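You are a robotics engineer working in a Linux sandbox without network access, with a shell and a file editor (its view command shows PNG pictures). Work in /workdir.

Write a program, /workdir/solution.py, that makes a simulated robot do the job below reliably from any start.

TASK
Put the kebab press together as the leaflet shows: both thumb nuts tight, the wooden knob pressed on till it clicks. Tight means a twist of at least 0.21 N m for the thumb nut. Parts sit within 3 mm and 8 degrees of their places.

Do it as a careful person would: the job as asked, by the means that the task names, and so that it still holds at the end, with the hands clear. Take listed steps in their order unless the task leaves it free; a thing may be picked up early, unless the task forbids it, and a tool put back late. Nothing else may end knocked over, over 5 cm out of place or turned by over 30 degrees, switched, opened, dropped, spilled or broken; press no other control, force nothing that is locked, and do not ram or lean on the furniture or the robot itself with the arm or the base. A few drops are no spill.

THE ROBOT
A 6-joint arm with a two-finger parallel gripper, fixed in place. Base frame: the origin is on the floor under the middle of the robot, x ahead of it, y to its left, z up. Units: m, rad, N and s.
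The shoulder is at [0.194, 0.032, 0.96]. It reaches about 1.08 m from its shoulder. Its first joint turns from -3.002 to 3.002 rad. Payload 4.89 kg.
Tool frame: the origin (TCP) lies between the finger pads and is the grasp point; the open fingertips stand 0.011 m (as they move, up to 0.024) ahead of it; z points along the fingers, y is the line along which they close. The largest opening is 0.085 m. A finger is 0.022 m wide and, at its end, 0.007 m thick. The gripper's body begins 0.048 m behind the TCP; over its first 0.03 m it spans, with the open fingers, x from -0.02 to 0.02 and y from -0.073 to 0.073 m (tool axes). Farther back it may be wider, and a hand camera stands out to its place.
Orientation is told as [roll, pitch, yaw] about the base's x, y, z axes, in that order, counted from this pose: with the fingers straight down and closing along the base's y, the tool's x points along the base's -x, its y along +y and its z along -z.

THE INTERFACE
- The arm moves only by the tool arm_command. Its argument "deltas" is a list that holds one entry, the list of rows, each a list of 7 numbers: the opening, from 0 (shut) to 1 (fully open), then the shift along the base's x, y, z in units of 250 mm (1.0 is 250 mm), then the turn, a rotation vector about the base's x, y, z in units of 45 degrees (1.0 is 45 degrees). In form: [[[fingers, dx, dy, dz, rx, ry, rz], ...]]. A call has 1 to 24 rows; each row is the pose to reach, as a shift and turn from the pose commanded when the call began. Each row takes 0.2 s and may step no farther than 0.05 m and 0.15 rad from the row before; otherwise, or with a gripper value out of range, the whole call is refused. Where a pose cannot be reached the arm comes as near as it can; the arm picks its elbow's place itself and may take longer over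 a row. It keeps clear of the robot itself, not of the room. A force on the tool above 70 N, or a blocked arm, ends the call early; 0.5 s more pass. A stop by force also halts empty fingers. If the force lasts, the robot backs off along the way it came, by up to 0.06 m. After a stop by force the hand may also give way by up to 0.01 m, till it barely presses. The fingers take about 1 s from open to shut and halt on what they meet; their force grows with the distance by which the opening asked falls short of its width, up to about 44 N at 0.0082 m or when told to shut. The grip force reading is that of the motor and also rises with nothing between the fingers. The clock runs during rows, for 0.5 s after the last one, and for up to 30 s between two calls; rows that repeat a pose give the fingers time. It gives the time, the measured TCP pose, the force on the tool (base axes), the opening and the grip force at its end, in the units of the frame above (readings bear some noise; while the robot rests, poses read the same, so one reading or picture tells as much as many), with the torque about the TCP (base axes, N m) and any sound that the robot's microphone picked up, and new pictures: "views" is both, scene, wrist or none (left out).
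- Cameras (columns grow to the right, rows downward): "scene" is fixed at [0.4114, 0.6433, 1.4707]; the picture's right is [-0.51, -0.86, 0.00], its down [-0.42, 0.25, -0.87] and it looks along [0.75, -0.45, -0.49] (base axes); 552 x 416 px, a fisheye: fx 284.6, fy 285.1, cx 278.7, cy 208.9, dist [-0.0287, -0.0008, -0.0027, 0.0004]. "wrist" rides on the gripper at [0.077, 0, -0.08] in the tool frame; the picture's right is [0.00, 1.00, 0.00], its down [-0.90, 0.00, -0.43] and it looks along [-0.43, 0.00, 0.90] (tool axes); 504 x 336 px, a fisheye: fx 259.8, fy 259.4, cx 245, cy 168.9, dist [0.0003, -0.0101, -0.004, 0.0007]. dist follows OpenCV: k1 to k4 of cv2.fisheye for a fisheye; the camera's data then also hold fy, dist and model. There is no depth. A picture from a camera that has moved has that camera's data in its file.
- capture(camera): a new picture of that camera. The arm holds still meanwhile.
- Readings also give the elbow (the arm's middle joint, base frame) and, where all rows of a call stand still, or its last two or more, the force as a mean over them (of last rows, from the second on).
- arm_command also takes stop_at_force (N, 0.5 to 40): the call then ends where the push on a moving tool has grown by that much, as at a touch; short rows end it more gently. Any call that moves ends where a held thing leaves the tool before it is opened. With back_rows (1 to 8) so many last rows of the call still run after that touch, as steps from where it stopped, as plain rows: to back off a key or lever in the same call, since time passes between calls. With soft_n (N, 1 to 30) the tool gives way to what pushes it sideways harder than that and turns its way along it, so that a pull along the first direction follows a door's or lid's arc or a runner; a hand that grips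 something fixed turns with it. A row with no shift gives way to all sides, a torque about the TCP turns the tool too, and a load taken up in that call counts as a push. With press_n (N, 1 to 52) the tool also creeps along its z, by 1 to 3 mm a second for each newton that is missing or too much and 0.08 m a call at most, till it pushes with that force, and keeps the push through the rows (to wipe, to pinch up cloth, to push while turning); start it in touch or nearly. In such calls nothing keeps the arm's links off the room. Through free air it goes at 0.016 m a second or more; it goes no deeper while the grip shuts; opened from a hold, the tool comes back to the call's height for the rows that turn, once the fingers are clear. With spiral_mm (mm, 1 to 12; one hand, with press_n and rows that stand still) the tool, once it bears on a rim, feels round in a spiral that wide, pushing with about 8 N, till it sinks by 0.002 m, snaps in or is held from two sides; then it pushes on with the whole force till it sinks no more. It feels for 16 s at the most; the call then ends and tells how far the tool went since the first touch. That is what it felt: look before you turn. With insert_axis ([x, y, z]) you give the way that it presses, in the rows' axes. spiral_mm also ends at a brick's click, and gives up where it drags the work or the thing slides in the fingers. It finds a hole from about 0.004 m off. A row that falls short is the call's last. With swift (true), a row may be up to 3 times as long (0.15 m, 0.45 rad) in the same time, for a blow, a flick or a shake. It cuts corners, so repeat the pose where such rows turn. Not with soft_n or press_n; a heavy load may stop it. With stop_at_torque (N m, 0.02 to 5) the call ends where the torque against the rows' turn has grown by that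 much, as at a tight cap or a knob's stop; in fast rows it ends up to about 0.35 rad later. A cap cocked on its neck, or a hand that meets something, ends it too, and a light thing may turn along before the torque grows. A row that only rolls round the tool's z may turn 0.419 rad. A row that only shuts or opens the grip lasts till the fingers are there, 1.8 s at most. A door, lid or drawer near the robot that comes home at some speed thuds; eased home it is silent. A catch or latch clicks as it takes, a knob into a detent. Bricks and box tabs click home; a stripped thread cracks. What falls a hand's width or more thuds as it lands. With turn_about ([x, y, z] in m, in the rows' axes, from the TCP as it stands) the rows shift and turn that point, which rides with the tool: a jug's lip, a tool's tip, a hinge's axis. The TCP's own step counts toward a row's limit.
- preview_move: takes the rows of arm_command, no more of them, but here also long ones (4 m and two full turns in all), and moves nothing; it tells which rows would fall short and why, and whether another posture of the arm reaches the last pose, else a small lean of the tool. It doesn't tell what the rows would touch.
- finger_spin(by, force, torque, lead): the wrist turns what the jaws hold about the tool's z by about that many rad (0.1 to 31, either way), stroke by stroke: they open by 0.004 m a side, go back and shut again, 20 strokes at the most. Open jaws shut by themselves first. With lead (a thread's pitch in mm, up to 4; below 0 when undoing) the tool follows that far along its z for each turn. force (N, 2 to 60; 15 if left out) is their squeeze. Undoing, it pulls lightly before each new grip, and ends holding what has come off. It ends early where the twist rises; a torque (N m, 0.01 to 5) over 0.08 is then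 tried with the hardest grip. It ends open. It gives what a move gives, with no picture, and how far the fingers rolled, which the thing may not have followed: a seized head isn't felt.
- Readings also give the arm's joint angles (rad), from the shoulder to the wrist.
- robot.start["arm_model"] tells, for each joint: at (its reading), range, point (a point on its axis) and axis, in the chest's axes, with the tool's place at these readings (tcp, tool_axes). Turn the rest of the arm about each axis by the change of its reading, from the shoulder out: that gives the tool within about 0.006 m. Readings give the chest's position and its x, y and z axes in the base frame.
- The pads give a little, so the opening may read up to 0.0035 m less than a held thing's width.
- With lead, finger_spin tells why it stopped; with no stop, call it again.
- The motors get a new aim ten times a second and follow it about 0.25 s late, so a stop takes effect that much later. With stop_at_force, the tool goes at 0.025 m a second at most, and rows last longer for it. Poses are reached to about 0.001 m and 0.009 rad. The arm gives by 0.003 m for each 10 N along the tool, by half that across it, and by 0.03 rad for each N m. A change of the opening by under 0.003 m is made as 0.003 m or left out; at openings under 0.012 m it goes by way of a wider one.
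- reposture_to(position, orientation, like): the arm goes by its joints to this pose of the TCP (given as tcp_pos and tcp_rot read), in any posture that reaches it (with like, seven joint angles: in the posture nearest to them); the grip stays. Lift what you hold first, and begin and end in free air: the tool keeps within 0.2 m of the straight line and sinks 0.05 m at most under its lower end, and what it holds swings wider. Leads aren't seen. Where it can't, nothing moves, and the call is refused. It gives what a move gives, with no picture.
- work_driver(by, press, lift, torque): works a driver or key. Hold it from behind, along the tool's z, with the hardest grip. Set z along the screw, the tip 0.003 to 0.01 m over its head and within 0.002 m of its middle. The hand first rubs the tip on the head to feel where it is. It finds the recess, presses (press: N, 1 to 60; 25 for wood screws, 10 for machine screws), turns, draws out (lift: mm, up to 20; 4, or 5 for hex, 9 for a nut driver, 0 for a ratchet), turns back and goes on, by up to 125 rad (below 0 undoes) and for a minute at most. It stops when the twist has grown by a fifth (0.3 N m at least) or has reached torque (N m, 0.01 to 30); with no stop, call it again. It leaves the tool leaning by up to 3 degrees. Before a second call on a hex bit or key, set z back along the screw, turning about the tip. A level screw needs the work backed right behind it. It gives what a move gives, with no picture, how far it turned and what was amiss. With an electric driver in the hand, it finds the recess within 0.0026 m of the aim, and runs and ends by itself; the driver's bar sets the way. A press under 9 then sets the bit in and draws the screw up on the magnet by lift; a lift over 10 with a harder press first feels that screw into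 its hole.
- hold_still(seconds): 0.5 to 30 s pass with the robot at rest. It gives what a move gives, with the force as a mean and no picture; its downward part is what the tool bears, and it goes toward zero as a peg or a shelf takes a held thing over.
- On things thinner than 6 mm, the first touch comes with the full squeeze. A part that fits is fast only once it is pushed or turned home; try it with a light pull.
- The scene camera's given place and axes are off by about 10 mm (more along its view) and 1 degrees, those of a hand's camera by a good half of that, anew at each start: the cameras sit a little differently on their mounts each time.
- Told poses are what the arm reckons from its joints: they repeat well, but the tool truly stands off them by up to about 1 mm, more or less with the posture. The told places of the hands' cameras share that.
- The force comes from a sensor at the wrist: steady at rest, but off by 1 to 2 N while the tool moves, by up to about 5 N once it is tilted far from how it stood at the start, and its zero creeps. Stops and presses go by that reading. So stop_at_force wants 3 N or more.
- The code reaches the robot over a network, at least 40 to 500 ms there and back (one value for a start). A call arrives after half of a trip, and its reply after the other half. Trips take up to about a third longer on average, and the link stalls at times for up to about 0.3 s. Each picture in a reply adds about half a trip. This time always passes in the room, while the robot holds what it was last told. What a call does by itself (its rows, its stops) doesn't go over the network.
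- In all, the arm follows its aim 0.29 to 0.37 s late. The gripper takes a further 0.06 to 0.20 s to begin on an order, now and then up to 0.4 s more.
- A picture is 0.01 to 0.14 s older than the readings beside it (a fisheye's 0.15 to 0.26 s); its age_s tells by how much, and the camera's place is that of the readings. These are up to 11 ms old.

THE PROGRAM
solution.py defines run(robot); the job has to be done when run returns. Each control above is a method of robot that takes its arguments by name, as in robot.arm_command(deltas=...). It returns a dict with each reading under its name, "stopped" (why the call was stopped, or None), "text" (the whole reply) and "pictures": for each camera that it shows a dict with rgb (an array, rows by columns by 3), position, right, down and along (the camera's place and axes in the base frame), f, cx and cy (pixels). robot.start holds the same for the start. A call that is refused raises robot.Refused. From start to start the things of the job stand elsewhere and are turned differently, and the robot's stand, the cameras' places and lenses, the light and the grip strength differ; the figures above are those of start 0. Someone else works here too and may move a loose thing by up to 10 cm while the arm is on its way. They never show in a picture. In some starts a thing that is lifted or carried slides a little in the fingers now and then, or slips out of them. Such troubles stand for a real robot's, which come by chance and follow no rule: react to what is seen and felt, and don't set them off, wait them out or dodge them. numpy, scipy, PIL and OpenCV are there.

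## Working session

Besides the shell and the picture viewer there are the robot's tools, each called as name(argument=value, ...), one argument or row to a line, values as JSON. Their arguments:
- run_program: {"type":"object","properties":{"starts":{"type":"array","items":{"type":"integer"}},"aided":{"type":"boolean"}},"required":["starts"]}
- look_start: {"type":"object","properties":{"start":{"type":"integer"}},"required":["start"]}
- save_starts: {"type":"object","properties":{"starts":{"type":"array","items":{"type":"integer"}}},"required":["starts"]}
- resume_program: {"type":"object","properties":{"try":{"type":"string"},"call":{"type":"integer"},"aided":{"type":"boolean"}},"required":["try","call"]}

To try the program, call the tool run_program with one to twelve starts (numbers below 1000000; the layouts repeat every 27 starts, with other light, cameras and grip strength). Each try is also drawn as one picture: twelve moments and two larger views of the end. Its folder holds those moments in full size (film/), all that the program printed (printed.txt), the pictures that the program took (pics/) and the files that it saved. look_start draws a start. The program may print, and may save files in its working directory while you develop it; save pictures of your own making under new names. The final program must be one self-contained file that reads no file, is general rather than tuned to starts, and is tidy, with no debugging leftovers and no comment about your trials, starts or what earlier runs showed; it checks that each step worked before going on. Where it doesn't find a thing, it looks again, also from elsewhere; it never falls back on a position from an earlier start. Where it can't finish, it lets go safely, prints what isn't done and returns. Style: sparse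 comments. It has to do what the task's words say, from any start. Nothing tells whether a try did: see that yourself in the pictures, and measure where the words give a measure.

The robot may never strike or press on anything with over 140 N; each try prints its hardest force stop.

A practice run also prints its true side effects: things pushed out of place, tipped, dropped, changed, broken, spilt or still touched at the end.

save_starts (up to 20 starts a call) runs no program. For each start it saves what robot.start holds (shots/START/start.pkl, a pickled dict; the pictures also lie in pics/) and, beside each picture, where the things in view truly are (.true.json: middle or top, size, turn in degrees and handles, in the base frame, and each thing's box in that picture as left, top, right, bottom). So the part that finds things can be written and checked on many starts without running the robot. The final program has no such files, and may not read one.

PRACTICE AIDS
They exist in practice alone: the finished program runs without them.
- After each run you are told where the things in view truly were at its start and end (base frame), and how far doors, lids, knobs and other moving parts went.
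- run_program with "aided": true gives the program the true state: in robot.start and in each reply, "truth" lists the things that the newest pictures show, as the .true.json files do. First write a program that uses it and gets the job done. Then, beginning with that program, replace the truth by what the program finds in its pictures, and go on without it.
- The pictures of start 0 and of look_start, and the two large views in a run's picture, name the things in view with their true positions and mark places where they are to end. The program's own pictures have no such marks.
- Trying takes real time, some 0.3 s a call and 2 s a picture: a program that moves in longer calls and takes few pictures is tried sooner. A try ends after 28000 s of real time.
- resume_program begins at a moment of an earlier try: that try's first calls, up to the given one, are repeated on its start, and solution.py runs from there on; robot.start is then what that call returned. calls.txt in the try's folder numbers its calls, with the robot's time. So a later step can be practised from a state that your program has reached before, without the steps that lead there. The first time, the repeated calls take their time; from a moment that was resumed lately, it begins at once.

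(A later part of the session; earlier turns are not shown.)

```bash
cd /workdir && ls && wc -l src/*.py && cat src/a_head.py src/b_kin.py src/c_shapes.py
```

```text
dev
pics
runs
shots
solution.py
src
start0
tmp
   73 src/a_head.py
   83 src/b_kin.py
  160 src/c_shapes.py
  236 src/d_view.py
  130 src/e_find.py
  150 src/f_arm.py
   63 src/g_grip.py
  164 src/h_job.py
  389 src/i_job.py
   87 src/z_dbg.py
 1535 total
"""Assembles the kebab press: dish, spacers, yoke, nozzle, barrel, piston, crossbar, nuts, collar, knob.

Parts are found and measured by fitting their edges in the wrist camera's pictures. Every grasp and
path is checked against a model of the whole arm, and every step is checked before the next begins.
"""
from functools import cached_property
from itertools import product

import cv2
import numpy as np
from scipy import ndimage
from scipy.spatial.transform import Rotation

X, Y, Z = np.eye(3)
norm = np.linalg.norm


class Trouble(Exception):
    """A step did not go as planned."""


# ---------------------------------------------------------------- poses

def dot(a, b):
    return np.sum(a * b, -1)


def unit(v):
    return v / np.maximum(norm(v, axis=-1, keepdims=True), 1e-12)


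def pose(R=np.eye(3), p=np.zeros(3)):
    R, p = np.asarray(R), np.asarray(p)
    T = np.zeros(np.broadcast_shapes(R.shape[:-2], p.shape[:-1]) + (4, 4))
    T[..., :3, :3], T[..., :3, 3], T[..., 3, 3] = R, p, 1
    return T


def shift(p):
    return pose(p=p)


def turn(axis, angle=1.0):
    vector = np.asarray(angle)[..., None] * axis
    return pose(Rotation.from_rotvec(vector.reshape(-1, 3)).as_matrix().reshape(vector.shape + (3,)))


def undo(T):
    return np.linalg.inv(T)


def carry(T, points):
    """Points (rows) of a frame T, or of many frames, in the outer frame."""
    return points @ np.swapaxes(T[..., :3, :3], -1, -2) + T[..., None, :3, 3]


def rotation_between(A, B):
    return Rotation.from_matrix(B[:3, :3] @ A[:3, :3].T).as_rotvec()


def heading(v):
    return np.arctan2(v[1], v[0])


def line(A, B, step=0.01, swing=0.1):
    """Poses on the straight way from A (left out) to B."""
    d, w = B[:3, 3] - A[:3, 3], rotation_between(A, B)
    count = max(1, int(np.ceil(max(norm(d) / step, norm(w) / swing))))
    k = np.arange(1, count + 1) / count
    return pose(turn(w, k)[:, :3, :3] @ A[:3, :3], A[:3, 3] + k[:, None] * d)


DOWN = turn(Y, np.pi)


# ---------------------------------------------------------------- kinematics

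BASE = np.array([0.06, 0.0, 0.96])
UPPER, FORE, SIDE, WRIST, TOOL = 0.425, 0.392, 0.134, 0.1, 0.2418
Q_LOW = np.array([-2.9, -1.5, 0.14, -1.05, 0.4, -3.0])
Q_HIGH = np.array([2.9, 1.85, 2.75, 4.65, 2.75, 3.0])


def arm_frames(q):
    """Elbow, end of forearm, wrist point, sideways axis and tool pose for joint rows q."""
    q1, q2, q3, q4, q5, q6 = (q[..., i, None] for i in range(6))
    ahead = np.cos(q1) * X + np.sin(q1) * Y
    left = np.cross(Z, ahead)

    def lean(angle):
        return np.sin(angle) * ahead + np.cos(angle) * Z

    elbow = BASE + UPPER * lean(q2)
    fore = elbow + FORE * lean(q2 + q3)
    link = lean(np.pi / 2 + q2 + q3 - q4)
    wrist = fore + SIDE * left + WRIST * link
    z = np.sin(q5) * lean(np.pi + q2 + q3 - q4) + np.cos(q5) * left
    x = -np.cos(q6) * link - np.sin(q6) * np.cross(z, link)
    return elbow, fore, wrist, left, pose(np.stack([x, np.cross(z, x), z], -1), wrist + TOOL * z)


def forward(q):
    return arm_frames(q)[-1]


def inverse(T):
    """Joint rows for tool poses T, and which of them lie within reach and range."""
    x, z = T[..., :3, 0], T[..., :3, 2]
    w = T[..., :3, 3] - TOOL * z - BASE
    out = np.sqrt(np.maximum(w[..., 0] ** 2 + w[..., 1] ** 2 - SIDE ** 2, 1e-6))
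    q1 = np.arctan2(w[..., 1], w[..., 0]) - np.arctan2(SIDE, out)
    ahead = np.cos(q1)[..., None] * X + np.sin(q1)[..., None] * Y
    left = np.cross(Z, ahead)
    link = unit(np.cross(z, left))
    a, b = out - WRIST * dot(link, ahead), w[..., 2] - WRIST * link[..., 2]
    q3 = np.arccos(np.clip((a * a + b * b - UPPER ** 2 - FORE ** 2) / (2 * UPPER * FORE), -1, 1))
    q2 = np.arctan2(a, b) - np.arctan2(FORE * np.sin(q3), UPPER + FORE * np.cos(q3))
    q4 = q2 + q3 + np.arctan2(link[..., 2], dot(link, ahead))
    q5 = np.arccos(np.clip(dot(z, left), -1, 1))
    q6 = np.arctan2(-dot(x, np.cross(z, link)), -dot(x, link))
    q = np.stack([q1, q2, q3, q4, q5, q6], -1)
    return q, np.all((q > Q_LOW) & (q < Q_HIGH), -1)


def fingertip(width):
    """How far the fingertips stand ahead of the TCP at this opening."""
    return 0.024 - 0.057 * (1 - np.sqrt(1 - ((width / 2 - 0.0065) / 0.057) ** 2))


def hand_balls(width):
    """Spheres (x, y, z, radius) in the tool frame that cover the hand."""
    tip, half = fingertip(width), width / 2
    balls = []
    for s in (-1, 1):
        for x in (-0.0075, 0.0075):
            balls += [(x, s * (half + 0.0035), tip - d, 0.004) for d in (0.0035, 0.011, 0.02)]
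            balls += [(x, s * (half + 0.006), tip - 0.03, 0.006),
                      (x, s * (half + 0.017), tip - 0.05, 0.014),
                      (1.8 * x, s * (half + 0.004), tip - 0.05, 0.007),
                      (x, s * (0.6 * half + 0.031), -0.062, 0.014)]
        balls += [(0, s * (0.2 * half + 0.051), -0.083, 0.015), (0, s * 0.018, -0.068, 0.021),
                  (-0.043, s * 0.01, -0.09, 0.016), (-0.043, s * 0.01, -0.116, 0.016)]
    balls += [(0, 0, -0.068, 0.021), (0.083, 0, -0.096, 0.025), (0.055, 0, -0.116, 0.012)]
    balls += [(0, 0, z, 0.042) for z in (-0.112, -0.14, -0.17, -0.2, -0.23, -0.26)]
    return np.array(balls)


def arm_balls(q, carried):
    """Centres and radii of the spheres on the hand (carried) and on the arm's links."""
    elbow, fore, wrist, left, T = arm_frames(q)
    knee = fore + SIDE * left
    links = [(elbow + k * (fore - elbow), 0.06 if k == 0 else 0.044) for k in np.linspace(0, 1, 11)]
    links += [(fore + k * left, 0.044) for k in (-0.015, 0.03, 0.065, 0.1)]
    links += [(knee + k * (wrist - knee), 0.043) for k in (-0.15, 0.2, 0.5, 0.8)]
    centres = np.concatenate([carry(T, carried[:, :3]), np.stack([c for c, _ in links], -2)], -2)
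    return centres, np.r_[carried[:, 3], [r for _, r in links]]


# ---------------------------------------------------------------- shapes

TABLE_TOP, BOARD_TOP, POST = 0.74, 0.752, 0.072


def slab(z0, z1, r, top=None, bore=0, bore_top=None, box=(0, 0), x=0, holes=0):
    """An upright disc, cone or box with corner radius r, a bore, and holes for the posts (mm)."""
    half = np.maximum(np.array(box) / 2 - r, 0)
    return np.array([x, z0, z1, *half, r, top or r, bore, bore_top or bore, holes]) / 1000


def slab_distance(slabs, points):
    x0, z0, z1, hx, hy, r0, r1, b0, b1, holes = slabs.T
    x, y, z = points[:, 0, None] - x0, points[:, 1, None], points[:, 2, None]
    k = np.clip((z - z0) / (z1 - z0), 0, 1)
    u, v = abs(x) - hx, abs(y) - hy
    flat = np.hypot(np.maximum(u, 0), np.maximum(v, 0)) + np.minimum(np.maximum(u, v), 0) - r0 - k * (r1 - r0)
    if b1.any():
        flat = np.maximum(flat, np.where(b1 > 0, b0 + k * (b1 - b0) - np.hypot(x, y), -1))
    if holes.any():
        flat = np.maximum(flat, holes - np.hypot(abs(x) - POST, y))
    up = np.maximum(z0 - z, z - z1)
    return (np.hypot(np.maximum(flat, 0), np.maximum(up, 0)) + np.minimum(np.maximum(flat, up), 0)).min(1)


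def outline(x, z, hx, hy, r, step):
    """Points, tangents and outward normals round a rounded box; r below zero is a hole."""
    count = 4 * int(np.ceil(abs(r) * np.pi / 2 / step + (0 if hx else 2)))
    angles = (np.arange(count) + 0.5) * 2 * np.pi / count
    out = np.c_[np.cos(angles), np.sin(angles), 0 * angles]
    base = np.sign(out) * [hx, hy, 0]
    for normal, along, far, half in ((X, Y, hx, hy), (Y, X, hy, hx)):
        run = np.linspace(-half, half, int(2 * half / step))[:, None] * along
        base = np.vstack([base, run + far * normal, run - far * normal])
        out = np.vstack([out, 0 * run + normal, 0 * run - normal])
    return np.stack([base + abs(r) * out + [x, 0, z], np.cross(Z, out), np.sign(r) * out], 1)


def spot(z, bite, x=0, y=0, lean=0):
    """A point to grip, and how far the fingertips reach past it (mm)."""
    return shift(np.array([x, y, z]) / 1000) @ turn(X, lean) @ DOWN, bite / 1000


class Kind:
    """Shape and colour of a thing, the tilts at which it can lie, and where and how wide it is gripped."""

    def __init__(self, name, colour, slabs, rests=(0,), dome=(), flips=False, size=0, spots=()):
        self.name, self.colour, self.flips, self.spots = name, colour, flips, spots
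        self.rests, self.size = np.radians(rests), size / 1000
        self.sharp = np.array(slabs)
        self.slabs = np.array(slabs + [slab(a[0], b[0], a[1], b[1]) for a, b in zip(dome, dome[1:])])
        x0, z0, z1, hx, hy, r0, r1 = self.slabs.T[:7]
        widest = np.maximum(r0, r1)
        self.half = np.array([max(abs(x0) + hx + widest), max(hy + widest), max(z1) / 2])
        self.height, self.round = max(z1), not hx.any()
        self.step = max(self.half[0] / 20, 0.002)
        rims = []
        for x, z0, z1, hx, hy, r0, r1, b0, b1, holes in self.sharp:
            step = self.step if hx else min(self.step, 0.004)
            for z, r, bore in ((z0, r0, b0), (z1, r1, b1)):
                rims.append(outline(x, z, hx, hy, r, step))
                rims += [outline(at, z, 0, 0, -size, min(step, 0.003))
                         for at, size in ((x, bore), (-POST, holes), (POST, holes)) if size]
        self.rims = np.vstack(rims)
        self.dome = np.vstack([self.rims[:0]] + [outline(0, z / 1000, 0, 0, r / 1000, 0.003) for z, r in dome])
        grid = np.stack(np.meshgrid(*[np.linspace(-h, h, 2 * int(h / self.step / 3) + 3) for h in 0.9 * self.half]), -1)
        grid = grid.reshape(-1, 3) + self.half * Z
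        self.body = np.vstack([self.rims[::3, 0], self.dome[::5, 0], grid[slab_distance(self.slabs, grid) < 0.002]])
        self.core = (self.body - self.half * Z) * 0.8 + self.half * Z

    def edges(self, eye):
        """Points, tangents and outward normals of all that may show as an edge from the eye."""
        edges = [self.rims]
        for x, z0, z1, hx, _, r0, r1 in self.sharp[:, :7]:
            sight = eye - x * X
            facing = (r0 + (r1 - r0) / (z1 - z0) * (sight[2] - z0)) / max(norm(sight[:2]), 1e-6)
            if not hx and abs(facing) < 0.9:
                k = np.linspace(0, 1, int((z1 - z0) / min(self.step, 0.003)) + 2)[1:-1, None]
                for angle in heading(sight) + np.arccos(facing) * np.array([-1, 1]):
                    out = np.cos(angle) * X + np.sin(angle) * Y
                    along = (r1 - r0) * out + (z1 - z0) * Z
                    edges.append(np.stack([x * X + r0 * out + z0 * Z + k * along, 0 * k + unit(along), 0 * k + out], 1))
        if len(self.dome):
            rays, ahead = self.dome[:, 0] - eye, unit(self.half * Z - eye)
            flat = rays / dot(rays, ahead)[:, None] @ np.linalg.svd(ahead[None])[2][1:].T
            hull = self.dome[cv2.convexHull(flat.astype(np.float32), returnPoints=False)[:, 0]]
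            hull[:, 1] = unit(np.roll(hull[:, 0], 1, 0) - np.roll(hull[:, 0], -1, 0))
            hull[:, 2] = unit(hull[:, 0] - hull[:, 0].mean(0))
            edges.append(hull)
        return np.vstack(edges)


TABLE = Kind("table", "wood", [slab(0, 100, 1, box=(3000, 3000))])
LEAFLET = Kind("leaflet", "white", [slab(0, 305, 1, box=(460, 16))])
SCENE_CAMERA = Kind("scene camera", "black", [slab(0, 100, 50)])
AIRSPACE = Kind("space above the board", None, [slab(0, 200, 1, box=(1100, 560))])
BOARD = Kind("board", "blue", [slab(0, 12, 1, box=(860, 340))])
STAND = Kind("stand", "red", [slab(0, 3, 12, box=(170, 90)), slab(3, 18, 12, box=(199, 123)), slab(18, 21, 39.4, bore=37.3)]
             + [slab(*size, x=x) for x in (-72, 72) for size in ((18, 163, 6.3), (163, 194, 3.6))])
HOLDER = Kind("holder", "white", [slab(0, 7, 1, box=(60, 60)), slab(7, 26, 21, bore=16.5)])
REST = Kind("rest", "white", [slab(0, 7, 1, box=(110, 170))] + [slab(7, 14, 1, box=(8, 170), x=x) for x in (-48, 48)])
POLE = Kind("post", "steel", [slab(18, 163, 6.3)], size=12.6, spots=[spot(z, 8) for z in (50, 75, 100)])
DISH = Kind("dish", "steel", [slab(0, 2, 34.5, 35.4), slab(2, 23, 35.4, 45.5, 34.2, 44.3)],
            size=4.6, spots=[spot(15.5, 8, y=40 * side, lean=-0.51 * side) for side in (-1, 1)])
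SPACER = Kind("spacer", "black", [slab(0, 58, 12.35, bore=7.3)], (0, 90), flips=True,
              size=24.5, spots=[spot(48, 8), spot(46, 3)])
YOKE = Kind("yoke", "white", [slab(0, 12, 1, bore=16.4, box=(179.5, 57.7), holes=7.1)], flips=True,
            size=58, spots=[spot(6, 6), spot(6, 3), spot(6, 6, x=26)])
NOZZLE = Kind("nozzle", "brass", [slab(0, 10, 11, 15.5), slab(10, 28, 15.5), slab(28, 40, 24.8, bore=10.5)], (0, 65, 180),
              size=49.6, spots=[spot(36, 5), spot(36, 2)])
BARREL = Kind("barrel", "steel", [slab(0, 75, 29, bore=25.5)], (0, 90), flips=True, size=58, spots=[spot(63, 10)])
PISTON = Kind("piston", "white", [slab(0, 13.5, 25), slab(13.5, 125, 7)], (0, 99),
              size=14, spots=[spot(113, 9), spot(100, 3)])
BAR = Kind("crossbar", "red", [slab(0, 14, 1, bore=7.7, box=(179.6, 33.8), holes=4.7)], flips=True,
           size=34, spots=[spot(7, 6), spot(7, 3), spot(7, 6, x=26)])
NUT = Kind("thumb nut", "brass", [slab(0, 4.5, 8.5, bore=3.8), slab(4.5, 16, 14.5, bore=3.8)], (0, 90, 180),
           size=29.2, spots=[spot(10, 6), spot(10.5, 2)])
COLLAR = Kind("collar", "green", [slab(0, 16, 15.8, bore=7.8)], (0, 90, 30), flips=True,
              size=31.6, spots=[spot(9, 6), spot(11, 3)])
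KNOB = Kind("knob", "brown", [slab(0, 14, 13.3, bore=7)], (0, 64, 180),
            dome=[(14, 13.3), (17, 18.5), (20, 23.5), (24, 23.8), (28, 23.8), (31, 23.5), (33.4, 21), (35, 14), (36, 5)],
            size=47.5, spots=[spot(26, 9), spot(22, 3)])
PARTS = (BAR, NOZZLE, COLLAR, NUT, NUT, KNOB, YOKE, SPACER, SPACER, PISTON, DISH, BARREL)
RISES = {YOKE: [REST.height], BAR: [REST.height], NOZZLE: [0.008]}


class Thing:
    def __init__(self, kind, at):
        self.kind, self.pose, self.sure = kind, at, True

    @property
    def place(self):
        return self.pose[:3, 3]

    @property
    def middle(self):
        return self.pose[:3, 3] + self.pose[:3, 2] * self.kind.height / 2


def distance(things, points, limit):
    """Distance of each point from the nearest of the things, up to a limit."""
    flat = points.reshape(-1, 3)
    found = np.broadcast_to(limit, points.shape[:-1]).flatten()
    for thing in things:
        middle, extent = thing.middle, abs(thing.pose[:3, :3]) @ thing.kind.half
        near = np.flatnonzero(abs(flat[:, 2] - middle[2]) - extent[2] < np.maximum(found, 0))
        near = near[(abs(flat[near] - middle) - extent).max(1) < np.maximum(found[near], 0)]
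        if len(near):
            local = (flat[near] - thing.place) @ thing.pose[:3, :3]
            found[near] = np.minimum(found[near], slab_distance(thing.kind.slabs, local))
    return found.reshape(points.shape[:-1])


def resting(kind, place, tilt=0.0, yaw=0.0):
    """Pose of a thing that lies with its middle over place and its lowest point at that height."""
    T = turn(Z, yaw) @ turn(X, tilt)
    T[:3, 3] = place - T[:3, 2] * kind.height / 2 * [1, 1, 0] - Z * carry(T, kind.body)[:, 2].min()
    return T
```

```bash
cd /workdir && cat src/d_view.py src/e_find.py
```

```text
# ---------------------------------------------------------------- pictures

# Margins in log colour against the board: red over green, blue over green, brightness.
COLOURS = {
    "blue": lambda r, b, light: [(b - r + 0.35) / 5],
    "red": lambda r, b, light: [r + b - 0.15],
    "brass": lambda r, b, light: [-0.6 - b - np.maximum(r - 0.35, 0)],
    "green": lambda r, b, light: [-0.13 - r, -0.22 - b],
    "brown": lambda r, b, light: [r - 0.37, b + 0.8, -0.3 - b, 0.1 - r - b, (0.15 - light) / 2],
    "black": lambda r, b, light: [(-0.7 - light) / 3, b + 0.45, np.maximum(0.35 - r, (-1 - light) / 3), r + 0.15],
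    "white": lambda r, b, light: [r - 0.04, 0.25 - r, b + 0.3, -0.07 - b, (light + 0.3) / 3],
    "steel": lambda r, b, light: [0.25 - r, r + 0.12, b + 0.3, np.maximum(-0.07 - b, (-0.35 - light) / 3)],
}


def sample(image, uv, how=cv2.INTER_LINEAR):
    uv = uv.astype(np.float32)
    return cv2.remap(image, uv[..., 0], uv[..., 1], how, borderMode=cv2.BORDER_REPLICATE)


def told_pose(picture):
    u, _, v = np.linalg.svd(np.c_[picture["right"], picture["down"], picture["along"]])
    return pose(u @ v, picture["position"])


class Mount:
    """The wrist camera's pose in the tool frame: as told, and as calibrated."""

    def __init__(self, told):
        self.told, self.true = told, told.copy()


class View:
    """A picture of the wrist camera, with the tool's pose and the finger opening."""

    def __init__(self, picture, width, mount):
        self.lens, self.width, self.mount = picture, width, mount
        self.tool = told_pose(picture) @ undo(mount.told)
        self.rgb = picture["rgb"].astype(np.float32)
        self.light = cv2.GaussianBlur((self.rgb / 255) ** 2.2, (0, 0), 0.7)
        rows, columns = self.rgb.shape[:2]
        self.mask = np.zeros((rows, columns), np.uint8)
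        cv2.circle(self.mask, (int(picture["cx"]), int(picture["cy"])), int(0.54 * columns), 2, -1)
        self.mask[:3] = self.mask[-3:] = self.mask[:, :3] = self.mask[:, -3:] = 0
        tip, half = fingertip(width), width / 2
        pad = [(x, half + y, tip - z) for x in (-0.011, 0.012)
               for y, z in ((-0.001, 0), (0.008, 0), (0.013, 0.025), (0.013, 0.07), (-0.001, 0.07))]
        link = [(0.015, half, tip - 0.045), (0.012, half + 0.027, tip - 0.041), (0.012, half / 2 + 0.055, -0.06),
                (0.03, 0.075, -0.08), (0.02, half - 0.008, -0.07)]
        for corners in (np.array(part) * [1, side, 1] for part in (pad, link) for side in (-1, 1)):
            hull = cv2.convexHull(self.pixels(carry(self.tool, corners)).astype(np.int32))
            self.mask = np.minimum(self.mask, cv2.fillConvexPoly(0 * self.mask + 2, hull, 1))

    @property
    def camera(self):
        return self.tool @ self.mount.true

    def pixels(self, points):
        lens, camera = self.lens, self.camera
        local = (points - camera[:3, 3]) @ camera[:3, :3]
        r = np.hypot(local[..., 0], local[..., 1]) + 1e-9
        t = np.minimum(np.arctan2(r, local[..., 2]), 1.5)
        scale = t * np.polyval([*lens["dist"][::-1], 1], t * t) / r
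        return local[..., :2] * scale[..., None] * [lens["f"], lens["fy"]] + [lens["cx"], lens["cy"]]

    def slopes(self, points):
        """Pixels per metre along x, y and z."""
        return (self.pixels(points[:, None] + 1e-5 * np.eye(3)) - self.pixels(points)[:, None]) / 1e-5

    def shows(self, points):
        """Which points lie in the picture and are not behind the fingers."""
        uv = np.clip(np.rint(self.pixels(points)), 0, np.array(self.mask.shape[::-1]) - 1).astype(int)
        state = self.mask[uv[..., 1], uv[..., 0]]
        local = (points - self.tool[:3, 3]) @ self.tool[:3, :3]
        between = (abs(local[..., 1]) < self.width / 2 - 0.001) | (local[..., 0] > 0.013) & (local[..., 2] < 0.03)
        return (state == 2) | (state == 1) & between

    def clear(self, points, things):
        """Which points are not hidden by these things."""
        rays = self.camera[:3, 3] - points
        depth = 0.3 if len(things) > 1 else 2 * max(thing.kind.half.max() for thing in things)
        along = np.r_[np.geomspace(0.0008, 0.016, 10), np.arange(0.02, depth, 0.004)]
        along = np.minimum(along, norm(rays, axis=1)[:, None])
        return distance(things, points[:, None] + along[..., None] * unit(rays)[:, None], 0.0001).min(1) > -0.0001

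    def edges(self, thing, others=()):
        """Visible edge points of a thing, their pixels, and the edges' normals in the picture."""
        edges = thing.kind.edges(carry(undo(thing.pose), self.camera[None, :3, 3])[0]) @ thing.pose[:3, :3].T
        edges[:, 0] += thing.place
        edges = edges[self.shows(edges[:, 0])]
        edges = edges[self.clear(edges[:, 0] + 0.0005 * edges[:, 2], {thing, *others})]
        uv = self.pixels(edges[:, 0])
        along = unit(self.pixels(edges[:, 0] + 1e-5 * edges[:, 1]) - uv)
        return edges[:, 0], uv, along[:, ::-1] * [-1, 1]

    def balance(self, board, fallback):
        """Takes the board's colour as the reference for all colours."""
        points = carry(board.pose, BOARD.body * [1, 1, 0] + BOARD.height * Z)
        points = points[self.shows(points)]
        self.reference = fallback
        if len(points) > 12:
            colours = np.log(sample(self.rgb, self.pixels(points)[None])[0] + 5)
            blueness = colours[:, 2] - colours[:, 0]
            self.reference = np.median(colours[blueness >= np.median(blueness)], 0)
        self.tints = {}

    def tinted(self, colour):
        """How well each pixel has this colour."""
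        if colour not in self.tints:
            r, g, b = np.moveaxis(np.log(cv2.GaussianBlur(self.rgb, (0, 0), 0.8) + 5) - self.reference, -1, 0)
            margins = COLOURS[colour](r - g, b - g, (r + g + b) / 3)
            self.tints[colour] = np.clip(0.5 + np.min(margins, 0) / 0.08, 0, 1).astype(np.float32)
        return self.tints[colour]

    def tint(self, colour, points):
        return sample(self.tinted(colour), self.pixels(points.reshape(len(points), -1, 3))).reshape(points.shape[:-1])

    @cached_property
    def ridges(self):
        """For each of eight directions, how clearly each pixel lies on an edge that faces that way."""
        smooth = cv2.GaussianBlur(self.rgb, (0, 0), 0.9)
        gx, gy = (cv2.Sobel(smooth, -1, *order, ksize=1) / 2 for order in ((1, 0), (0, 1)))
        xx, xy, yy = dot(gx, gx), dot(gx, gy), dot(gy, gy)
        maps = []
        for angle in np.arange(8) * np.pi / 8:
            c, s = float(np.cos(angle)), float(np.sin(angle))
            power = np.maximum(c * c * xx + 2 * c * s * xy + s * s * yy, 0)
            peak = power / (cv2.dilate(power, np.ones((3, 3))) + 1e-3)
            maps.append(cv2.GaussianBlur(peak * power / (4 * (xx + yy) - 3 * power + 16), (0, 0), 0.6))
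        return np.array(maps, np.float16)

    def support(self, uv, normals):
        bins = np.rint(np.arctan2(normals[:, 1], normals[:, 0]) * 8 / np.pi).astype(int) % 8
        uv = np.clip(np.rint(uv), 0, np.array(self.mask.shape[::-1]) - 1).astype(int)
        return self.ridges[bins, uv[..., 1], uv[..., 0]].astype(np.float32)

    def gaps(self, uv, normals, reach, colour):
        """How far along each normal the picture's edge lies, and how much to trust it; afar, only the colour counts."""
        image = self.light if reach < 6 else cv2.merge([self.tinted(colour)] * 3)
        offsets = np.arange(-reach - 1, reach + 1.1, 0.5)
        across = uv[:, None] + offsets[:, None] * normals[:, None]
        aside = normals[:, None, ::-1] * [-0.8, 0.8]
        light = sum(sample(image, across + side * aside, cv2.INTER_CUBIC) for side in (-1, 1)) / 2
        steep = norm(light[:, 2:] - light[:, :-2], axis=2)
        before, here, after, offsets = steep[:, :-2], steep[:, 1:-1], steep[:, 2:], offsets[2:-2]
        contrast = here / (np.maximum(light[:, 2:-2].max(2), 0) + 0.01) ** 0.6
        merit = (here > before) & (here >= after)
        merit = merit * contrast ** 2 / (contrast ** 2 + 0.06 ** 2) * np.exp(-(offsets / reach) ** 2)
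        best = np.arange(len(uv)), merit.argmax(1)
        bend = np.minimum(before[best] - 2 * here[best] + after[best], -1e-9)
        return offsets[best[1]] + np.clip(0.25 * (before[best] - after[best]) / bend, -0.5, 0.5), merit[best]


# ---------------------------------------------------------------- fitting

def nudge(frame, delta):
    """The motion of a shift and turn (six numbers) along and about a frame's axes."""
    delta = np.asarray(delta)
    return frame @ shift(delta[..., :3]) @ turn(delta[..., 3:]) @ undo(frame)


def levers(points, slopes, frame):
    return np.c_[slopes @ frame[:3, :3], np.cross(points - frame[:3, 3], slopes) @ frame[:3, :3]]


def fit(views, groups, others, spread, reaches=(3, 2, 1.5), frame=None, mount=None):
    """Moves each rigid group of things, and the mount if given, till the edges match the pictures."""
    homes = [[thing.pose for thing in group] for group in groups]
    frames = [shift(group[0].middle) if frame is None else frame for group in groups]
    prior = (np.r_[np.tile(spread, len(groups)), [0.006] * 3, [0.012] * 3] + 1e-6) ** -2.0
    delta, home_mount = np.zeros(len(prior)), views[0].mount.true
    for reach in reaches:
        rows = []
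        for view, (i, group) in product(views, enumerate(groups)):
            for thing in group:
                points, uv, normals = view.edges(thing, others)
                if len(points):
                    slopes = dot(view.slopes(points), normals[:, None])
                    row = np.zeros((len(points), len(prior)))
                    row[:, 6 * i:6 * i + 6] = levers(points, slopes, frames[i])
                    row[:, -6:] = -levers(points, slopes, view.camera) if mount else 0
                    rows.append((row, *view.gaps(uv, normals, reach, thing.kind.colour)))
        if not rows:
            return
        J, gaps, trust = (np.concatenate(column) for column in zip(*rows))
        step = 0 * delta
        for scale in (0.8, 0.5, 0.35, 0.35, 0.35):
            weighted = J.T * trust / (1 + ((gaps - J @ step) / (scale * reach)) ** 2)
            step = np.linalg.solve(weighted @ J + np.diag(prior), weighted @ gaps - prior * delta)
        delta += step
        for i, group in enumerate(groups):
            for thing, home in zip(group, homes[i]):
                thing.pose = nudge(frames[i], delta[6 * i:6 * i + 6]) @ home
        if mount:
            mount.true = home_mount @ nudge(np.eye(4), delta[-6:])


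def search(views, group, others, motions, effort=60000):
    """The mean support of the group's edges after each of these small motions."""
    total, count = np.zeros(len(motions)), 0
    for view, thing in product(views, group):
        points, _, normals = view.edges(thing, others)
        skip = 1 + len(points) * len(motions) // effort
        total += skip * view.support(view.pixels(carry(motions, points[::skip])), normals[::skip]).sum(-1)
        count += len(points)
    return total / max(count, 20)


def slide(views, group, others, reach, step, yaws=(0,)):
    """Moves a group over the table to where its edges are best supported."""
    ticks = np.arange(-reach, reach + step / 2, step)
    motions = nudge(shift(group[0].middle), [(x, y, 0, 0, 0, yaw) for x, y, yaw in product(ticks, ticks, yaws)])
    scores = search(views, group, others, motions)
    for thing in group:
        thing.pose = motions[scores.argmax()] @ thing.pose
    return scores.max()


def evidence(views, thing, others):
    """From 0 to 1, how well edges and colour speak for the thing being where it is; None if out of sight."""
    edges, tints = [], []
    others = [other for other in others if other is not thing]
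    for view in views:
        edges.append(view.support(*view.edges(thing, others)[1:]))
        points = carry(thing.pose, thing.kind.core)
        points = points[view.shows(points)]
        points = points[view.clear(points, others)] if others else points
        if len(points):
            glare = sample(view.rgb, view.pixels(points)[None])[0, :, :2].min(1) > 248
            tints.append(np.maximum(view.tint(thing.kind.colour, points), 0.4 * glare))
    edges = np.concatenate(edges)
    if len(edges) < 25 or not tints:
        return None
    return edges.sum() / (len(edges) + 15) * min(1, 0.3 + 1.5 * np.concatenate(tints).mean())


# ---------------------------------------------------------------- finding things

def blue_patch(views):
    """Pose and size of the bluest large patch at the board's height."""
    ticks = np.arange(-1.3, 1.3, 0.01)
    grid = np.stack([*np.meshgrid(ticks, ticks), np.full((len(ticks),) * 2, BOARD_TOP)], -1)
    blue, seen = np.zeros((2, *grid.shape[:2]))
    for view in views:
        r, g, b = np.moveaxis(np.log(sample(view.rgb, view.pixels(grid)) + 2), -1, 0)
        ok = view.shows(grid) & (unit(view.camera[:3, 3] - grid)[..., 2] > 0.35) & (g > 3.5) & (abs(2 * g - r - b) < 0.15)
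        blue += ok * (b - r + 1)
        seen += ok
    blue /= np.maximum(seen, 1)
    labels, _ = ndimage.label(ndimage.binary_opening(blue > max(ndimage.median_filter(blue, 9).max() - 0.17, 0.85)))
    sizes = np.bincount(labels.ravel(), minlength=2)[1:]
    if sizes.max() < 60:
        return None, 0
    centre, size, angle = cv2.minAreaRect(grid[labels == sizes.argmax() + 1][:, :2].astype(np.float32))
    at = shift([*centre, TABLE_TOP]) @ turn(Z, np.radians(angle + 90 * (size[1] > size[0])))
    return at @ turn(Z, np.pi * (at[:3, 1] @ (at[:3, 3] - BASE) < 0)), np.array([max(size), min(size)])


def leaflet_pose(views, board):
    """Where the leaflet leans behind the board: white above its foot, and not in front of it."""
    trials = np.array(list(product(np.arange(-0.16, 0.07, 0.02), np.arange(0.21, 0.31, 0.005), np.arange(-0.36, 0.37, 0.04))))
    feet = board.pose @ shift(trials * [1, 1, 0]) @ turn(Z, trials[:, 2])
    foot, lean = np.linspace(-0.205, 0.205, 30)[:, None] * X, turn(X, -0.47)
    on, before = carry(feet @ lean, np.vstack([foot + 0.008 * Z, foot + 0.02 * Z])), carry(feet, np.vstack([foot - 0.008 * Y, foot - 0.016 * Y]))
    scores = sum(view.shows(on) * view.shows(before) * (view.tint("white", on) - view.tint("white", before)) for view in views)
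    return feet[scores.sum(1).argmax()] @ lean


def supports(kind, place, board):
    """The heights on which a thing may lie at this place."""
    outside = float(max(abs(carry(undo(board.pose), place[None])[0, :2]) - BOARD.half[:2]))
    heights = [BOARD_TOP] * (outside < 0.012) + [TABLE_TOP] * (outside > -0.005)
    return heights + [BOARD_TOP + rise for rise in RISES.get(kind, ())]


def footprint(kind, tilt, yaw, cell):
    size = int(norm(kind.half) / cell) + 4
    points = carry(resting(kind, 0 * Z, tilt, yaw), kind.body)[:, :2] / cell + size
    inside = cv2.fillConvexPoly(np.zeros((2 * size + 1,) * 2, np.float32), cv2.convexHull(np.rint(points).astype(np.int32)), 1)
    around = cv2.dilate(inside, np.ones((7, 7))) - inside
    return inside / inside.sum() - 0.6 * around / around.sum()


def rim_match(kind, views, plane, weights, cell):
    """How clearly a circle as wide as the kind's top shows round each point of a plane."""
    total = 0
    for view, weight in zip(views, weights):
        flat = sample(cv2.GaussianBlur(view.rgb, (0, 0), 1), view.pixels(plane))
        slope = cv2.Sobel(flat, -1, 1, 0, ksize=1) + 1j * cv2.Sobel(flat, -1, 0, 1, ksize=1)
        total = total + weight * dot(slope, slope) / (dot(abs(slope), abs(slope)) + 600)
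    total /= sum(weights) + 0.1
    ticks = np.arange(-20, 21) * cell
    spot = ticks + 1j * ticks[:, None]
    ring = np.exp(-((abs(spot) - kind.half[0] + 0.001) / cell) ** 2)
    ring = ring / ring.sum() * np.exp(2j * np.angle(spot))
    return cv2.filter2D(total.real, -1, ring.real) + cv2.filter2D(total.imag, -1, ring.imag)


def guesses(kind, views, board, others):
    """Places, tilts and headings at which the kind's colour fills its footprint, best first."""
    cell, found = 0.003, []
    cells = np.meshgrid(np.arange(-0.6, 0.6, cell), np.arange(-0.22, 0.36, cell), BOARD.height)
    grid = np.concatenate(cells, -1) @ board.pose[:3, :3].T + board.place
    for tilt in kind.rests:
        body = carry(resting(kind, 0 * Z, tilt), kind.body)
        wide = norm(body[:, :2], axis=1)
        by_rim = kind.colour == "steel" and not tilt
        plane = grid + Z * (kind.height if by_rim else body[wide > 0.8 * wide.max(), 2].mean())
        seen = [view.shows(plane) * np.maximum(unit(view.camera[:3, 3] - plane)[..., 2] - 0.4, 0) for view in views]
        heat = sum(weight * view.tint(kind.colour, plane) for weight, view in zip(seen, views)) / (sum(seen) + 0.1)
        heat = (heat * (distance(others, plane + 0.001 * Z, 0.001) > 0)).astype(np.float32)
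        if kind.round:
            yaws = np.arange(0, np.pi * (2 - (kind.flips and tilt > 1.5)), 0.26) if np.sin(tilt) > 0.1 else np.zeros(1)
        else:
            yaws = np.arange(0, np.pi, 0.06)
        match = np.array([cv2.filter2D(heat, -1, footprint(kind, tilt, yaw, cell)) for yaw in yaws])
        if by_rim:
            match = 1.5 * rim_match(kind, views, plane, seen, cell)[None]
        best = match.max(0)
        for i, j in np.argwhere((best == ndimage.maximum_filter(best, 11)) & (best > 0.1)):
            likely = yaws[match[:, i, j] >= (0.8 if kind.round else 0.97) * best[i, j]]
            found.append((best[i, j], grid[i, j], tilt, likely + heading(board.pose[:3, 0])))
    return sorted(found, key=lambda guess: -guess[0])


def settle(views, thing, others, board):
    """Fits a thing freely, then lays it flat if it is close to a way in which it can lie."""
    kind = thing.kind
    fit(views, [[thing]], others, [0.004, 0.004, 0.003, 0.1, 0.1, 0.1], (3, 2, 2, 1.5))
    free, score = thing.pose, evidence(views, thing, others) or 0
    tilt = kind.rests[abs(kind.rests - np.arccos(free[2, 2].clip(-1, 1))).argmin()]
    low = carry(free, kind.body)[:, 2].min()
    height = min(supports(kind, thing.middle, board), key=lambda z: abs(z - low))
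    yaw = heading(free[:3, 2]) + np.pi / 2 if np.sin(tilt) > 0.1 else heading(free[:3, 0])
    thing.pose = resting(kind, np.r_[thing.middle[:2], height], tilt, yaw)
    fit(views, [[thing]], others, [0.004, 0.004, 0, 0, 0, 0.1])
    flat = evidence(views, thing, others) or 0
    if flat > 0.9 * score:
        return flat
    thing.pose = free
    return score * 0.9


def collides(thing, others):
    inside = distance(others, carry(thing.pose, thing.kind.core), 0.001) < -0.001
    return inside.mean() > 0.15 or any(other.kind is thing.kind and norm(other.middle - thing.middle) < 0.011 for other in others)


def locate(kind, views, board, others):
    """Things of this kind that the pictures may show, each with its evidence, best first."""
    found, best = [], 0
    hints = guesses(kind, views, board, others)
    for match, place, tilt, yaws in hints[:30]:
        if best > 0.45 and match < 0.7 * hints[0][0]:
            break
        near = sorted(views, key=lambda view: norm(view.camera[:3, 3] - place) + (not view.shows(place)))[:4]
        trials = [Thing(kind, resting(kind, np.r_[place[:2], z], tilt, yaw)) for z, yaw in product(supports(kind, place, board), yaws)]
        turns = (0,) if kind.round else (-0.02, 0, 0.02)
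        scores = [slide(near, [trial], [], 0.012, 0.002, turns) for trial in trials]
        trial = trials[np.argmax(scores)]
        if max(scores) > 0.6 * best and not collides(trial, others):
            found.append((settle(views, trial, others, board), trial))
            best = max(best, found[-1][0])
    return sorted(found, key=lambda pair: -pair[0])
```

```bash
cd /workdir && cat src/f_arm.py src/g_grip.py
```

```text
# ---------------------------------------------------------------- moving

def joint_line(A, B):
    """Poses on the way from A (left out) to B along which the joints turn evenly."""
    (a, b), _ = inverse(np.array([A, B]))
    count = int(abs(b - a) @ [140, 140, 90, 50, 50, 22]) + 1
    path = forward(np.linspace(a, b, count + 1)[1:])
    path[-1] = B
    return path


def raised(T, height):
    """The pose lifted to a height, and drawn in as far as the reach demands."""
    inward = unit((BASE - T[:3, 3]) * [1, 1, 0])
    poses = shift(np.arange(0, 0.3, 0.01)[:, None] * inward + max(height - T[2, 3], 0) * Z) @ T
    q, ok = inverse(poses)
    return poses[np.argmax(ok & (q[:, 2] > min(0.3, inverse(T)[0][2] - 0.01)))]


class Arm:
    """The robot's controls, and moves that keep clear of the known things."""

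    def __init__(self, robot):
        self.robot = robot
        self.things, self.held, self.grip, self.clicked = [], None, None, False
        self.read(robot.start)
        self.opening = min(self.width, 0.085)
        self.mount = Mount(undo(self.tool) @ told_pose(robot.start["pictures"]["wrist"]))
        self.random = np.random.default_rng(0)

    def read(self, reply):
        self.tool = pose(Rotation.from_euler("xyz", reply["tcp_rot"]).as_matrix(), reply["tcp_pos"]) @ DOWN
        self.width, self.force, self.moment = reply["width"], np.array(reply["force"]), np.array(reply["moment"])
        self.reply = reply
        self.clicked |= "snap" in reply.get("text", "").partition("heard")[2]
        if self.held:
            self.held.pose = self.tool @ self.grip
        return reply

    def call(self, control, **arguments):
        try:
            return self.read(getattr(self.robot, control)(**arguments))
        except self.robot.Refused as refusal:
            raise Trouble(f"a move was refused ({refusal})") from refusal

    def send(self, poses, **options):
        rows = [[self.opening / 0.085, *(T[:3, 3] - self.tool[:3, 3]) / 0.25, *rotation_between(self.tool, T) / (np.pi / 4)]
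                for T in poses]
        return self.call("arm_command", deltas=[np.round(rows, 6).tolist()], **options)

    def snap(self):
        self.send([self.tool] * 2, views="wrist")
        return View(self.reply["pictures"]["wrist"], self.width, self.mount)

    def fingers(self, opening):
        self.opening = float(np.clip(opening, 0, 0.085))
        self.send([self.tool] * 4)

    def gaps(self, poses, width=None, load=None, skip=()):
        """Gaps between the things and each bit of the arm and its load (points in the tool frame); -1 out of reach."""
        q, ok = inverse(np.asarray(poses))
        balls = hand_balls(max(self.width, self.opening) if width is None else width)
        if load is not None:
            balls = np.vstack([balls, np.c_[load, np.zeros(len(load))]])
        centres, radii = arm_balls(q[ok], balls)
        gaps = np.full((*ok.shape, len(radii)), -1.0)
        gaps[ok] = distance([thing for thing in self.things if thing not in skip], centres, radii + 0.05) - radii
        return gaps

    def clearance(self, poses):
        return self.gaps(poses, load=carry(self.grip, self.held.kind.body) if self.held else None).min(-1)

    def follow(self, legs):
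        """Goes along dense paths, the slower the nearer they come to things."""
        rows, last = [], self.tool
        for path in legs:
            gaps = ndimage.minimum_filter1d(self.clearance(path), 9)
            for i, gap in enumerate(gaps):
                ahead = path[min(i + 1, len(path) - 1)]
                move, swing = norm(ahead[:3, 3] - last[:3, 3]), norm(rotation_between(last, ahead))
                if i == len(path) - 1 or move > np.clip(0.8 * gap, 0.012, 0.04) or swing > np.clip(4 * gap, 0.07, 0.135):
                    rows.append(last := path[i])
            rows.append(last)
        for first in range(0, len(rows), 22):
            batch = rows[first:first + 22]
            if self.send(batch)["stopped"]:
                raise Trouble(f"the arm was {self.reply['stopped'].split(';')[0]}")
            if norm(self.tool[:3, 3] - batch[-1][:3, 3]) > 0.015 or norm(rotation_between(self.tool, batch[-1])) > 0.06:
                raise Trouble("the arm fell short")
        if norm(self.tool[:3, 3] - last[:3, 3]) > 0.003:
            self.send([last])

    def creep(self, goal, force=5, step=0.004, **options):
        """Goes straight toward the goal till it touches something; tells whether it got there."""
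        rows = line(self.tool, goal, step, 0.02)
        for first in range(0, len(rows), 24):
            if self.send(rows[first:first + 24], stop_at_force=force, **options)["stopped"]:
                return False
        return True

    def back_off(self):
        """Draws the hand back along its fingers, as far as that is free."""
        path = line(self.tool, self.tool @ shift(-BACK * Z), 0.005)
        free = np.r_[self.clearance(path) > min(self.clearance([self.tool])[0], 0) - 0.004, False]
        if free[0]:
            self.follow([path[:free.argmin()]])

    def route(self, goal):
        """Legs of a free way to the goal, or None."""
        start = self.tool
        ends = self.clearance([start, goal])

        def vias():
            for height in (0, 0.85, 0.9, 0.96, 1.02, 1.07, 1.12):
                yield raised(start, height), raised(goal, height)
            for _ in range(60):
                height = self.random.uniform(0.95, 1.12)
                yield [raised(shift(self.random.normal(0, 0.05, 3) * [1, 1, 0]) @ T, height) for T in (start, goal)]

        for up, over in vias():
            legs = [line(start, up, 0.005, 0.04), joint_line(up, over), line(over, goal, 0.005, 0.04)]
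            path = np.concatenate(legs)
            off = [norm(path[:, :3, 3] - T[:3, 3], axis=1) for T in (start, goal)]
            needed = np.minimum(np.minimum(ends[0] + 0.15 * off[0], ends[1] + 0.15 * off[1]) - 0.004, 0.025)
            steps = np.einsum("nij,nij->n", path[1:, :3, :3], path[:-1, :3, :3])
            smooth = steps.min() > 2.99 and norm(np.diff(path[:, :3, 3], axis=0), axis=1).max() < 0.02
            if smooth and np.all(self.clearance(path) >= needed):
                return [leg for leg in legs[:2] if len(leg) > 1] + legs[2:]

    def go(self, goal):
        legs = self.route(goal)
        if legs is None:
            raise Trouble("no free way")
        self.follow(legs)

    def look(self, target, offset, side):
        """A picture of the target from about this offset, with the camera on this side of the hand; None if there is no way."""
        scatter = self.random.normal(size=(1200, 3)) * np.linspace(0, 0.12, 1200)[:, None]
        along = -unit(offset + scatter)
        right = unit(np.cross(self.random.normal(size=(1200, 3)), along))
        cameras = pose(np.stack([right, np.cross(along, right), along], -1), target + offset + scatter)
        poses = cameras @ turn(X, -0.12) @ undo(self.mount.true)
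        cost = norm(scatter, axis=1) - 0.06 * poses[:, :3, 0] @ side
        cost[self.clearance(poses) < 0.025] = np.inf
        for i in np.argsort(cost)[:min(6, np.isfinite(cost).sum())]:
            if legs := self.route(poses[i]):
                self.follow(legs)
                return self.snap()


# ---------------------------------------------------------------- choosing grips

PLAY, BACK = 0.014, 0.05


def holds(kind):
    """Tool poses in the kind's frame at which it can be gripped, and a cost for each."""
    pitches = np.radians(np.arange(-165, 181, 15))
    poses = np.concatenate([at @ turn(Y, pitches) @ shift((bite - fingertip(kind.size)) * Z) for at, bite in kind.spots])
    costs = np.repeat(0.15 * np.arange(len(kind.spots)), len(pitches))
    balls = hand_balls(kind.size + PLAY)
    gaps = distance([Thing(kind, np.eye(4))], carry(poses, balls[:, :3]), 0.06) - balls[:, 3]
    return poses[gaps.min(1) > 0.002], costs[gaps.min(1) > 0.002]


def alike(kind, cants=(0,)):
    """Motions after which the kind looks the same; canted ones are made good as the jaws shut."""
    middle = shift(kind.height / 2 * Z)
    spins = np.linspace(0, 2 * np.pi, 24 if kind.round else 2, endpoint=False)
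    flips = (0, np.pi) if kind.flips else (0,)
    return np.array([middle @ turn(Z, spin) @ turn(X, flip + cant) @ undo(middle)
                     for spin, flip, cant in product(spins, flips, cants)])


class Hand(Arm):
    """Chooses how to hold things."""

    def rate(self, poses, size, rises, skip=(), margin=0.001):
        """Cost of shutting or opening the jaws at each pose, given that the shut hand also goes this much higher."""
        costs = np.full(poses.shape[:-2], np.inf)
        q, ok = inverse(poses)
        ok &= poses[..., 2, 2] < -0.4
        costs[ok] = np.arccos(np.minimum(-poses[ok][:, 2, 2], 1)) ** 2 + 2 * np.maximum(0.5 - q[ok][:, 2], 0) ** 2
        costs[ok] += 0.1 * np.maximum(abs(q[ok][:, 5]) - 2, 0) + 0.01 * abs(q[ok][:, 5] - inverse(self.tool)[0][5])
        checks = [(0, back, size + PLAY) for back in (0, BACK / 3, BACK / 1.5, BACK)] + [(rise, 0, size) for rise in rises]
        for rise, back, width in checks:
            ok = np.isfinite(costs)
            gaps = self.gaps(shift(rise * Z) @ poses[ok] @ shift(-back * Z), width, skip=skip)
            crowding = 0.03 * np.sum(np.maximum(1 - gaps / 0.012, 0) ** 2, -1)
            costs[ok] += np.where(gaps.min(-1) > margin, crowding, np.inf)
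        return costs

    def best(self, kind, poses, grips, rises, skip=(), margin=0.001):
        """For each grip, the cost of the best of the thing's poses, and that pose."""
        costs = self.rate(poses @ grips[:, None], kind.size, rises, skip, margin)
        return costs.min(1), poses[costs.argmin(1)]

    def plan(self, part, goal, rises, upright=False):
        """The grip, and the tool's pose, with which to take the part for this goal; None if there is none."""
        kind = part.kind
        grips, costs = holds(kind)
        if upright:
            costs = np.where(grips[:, 2, 2] < -0.999, costs, np.inf)
        costs = costs + self.best(kind, goal @ alike(kind), grips, rises, [part])[0]
        grips, costs = grips[np.isfinite(costs)], costs[np.isfinite(costs)]
        for cants in [(0,)] + [(-cant, cant) for cant in (0.06, 0.12, 0.18) if not kind.round]:
            more, poses = self.best(kind, part.pose @ alike(kind, cants), grips, (0, 0.01), [part])
            if np.isfinite(more).any():
                i = np.argmin(costs + more)
                self.cost = costs[i], more[i], cants  #dbg
                return grips[i], poses[i] @ grips[i]
```

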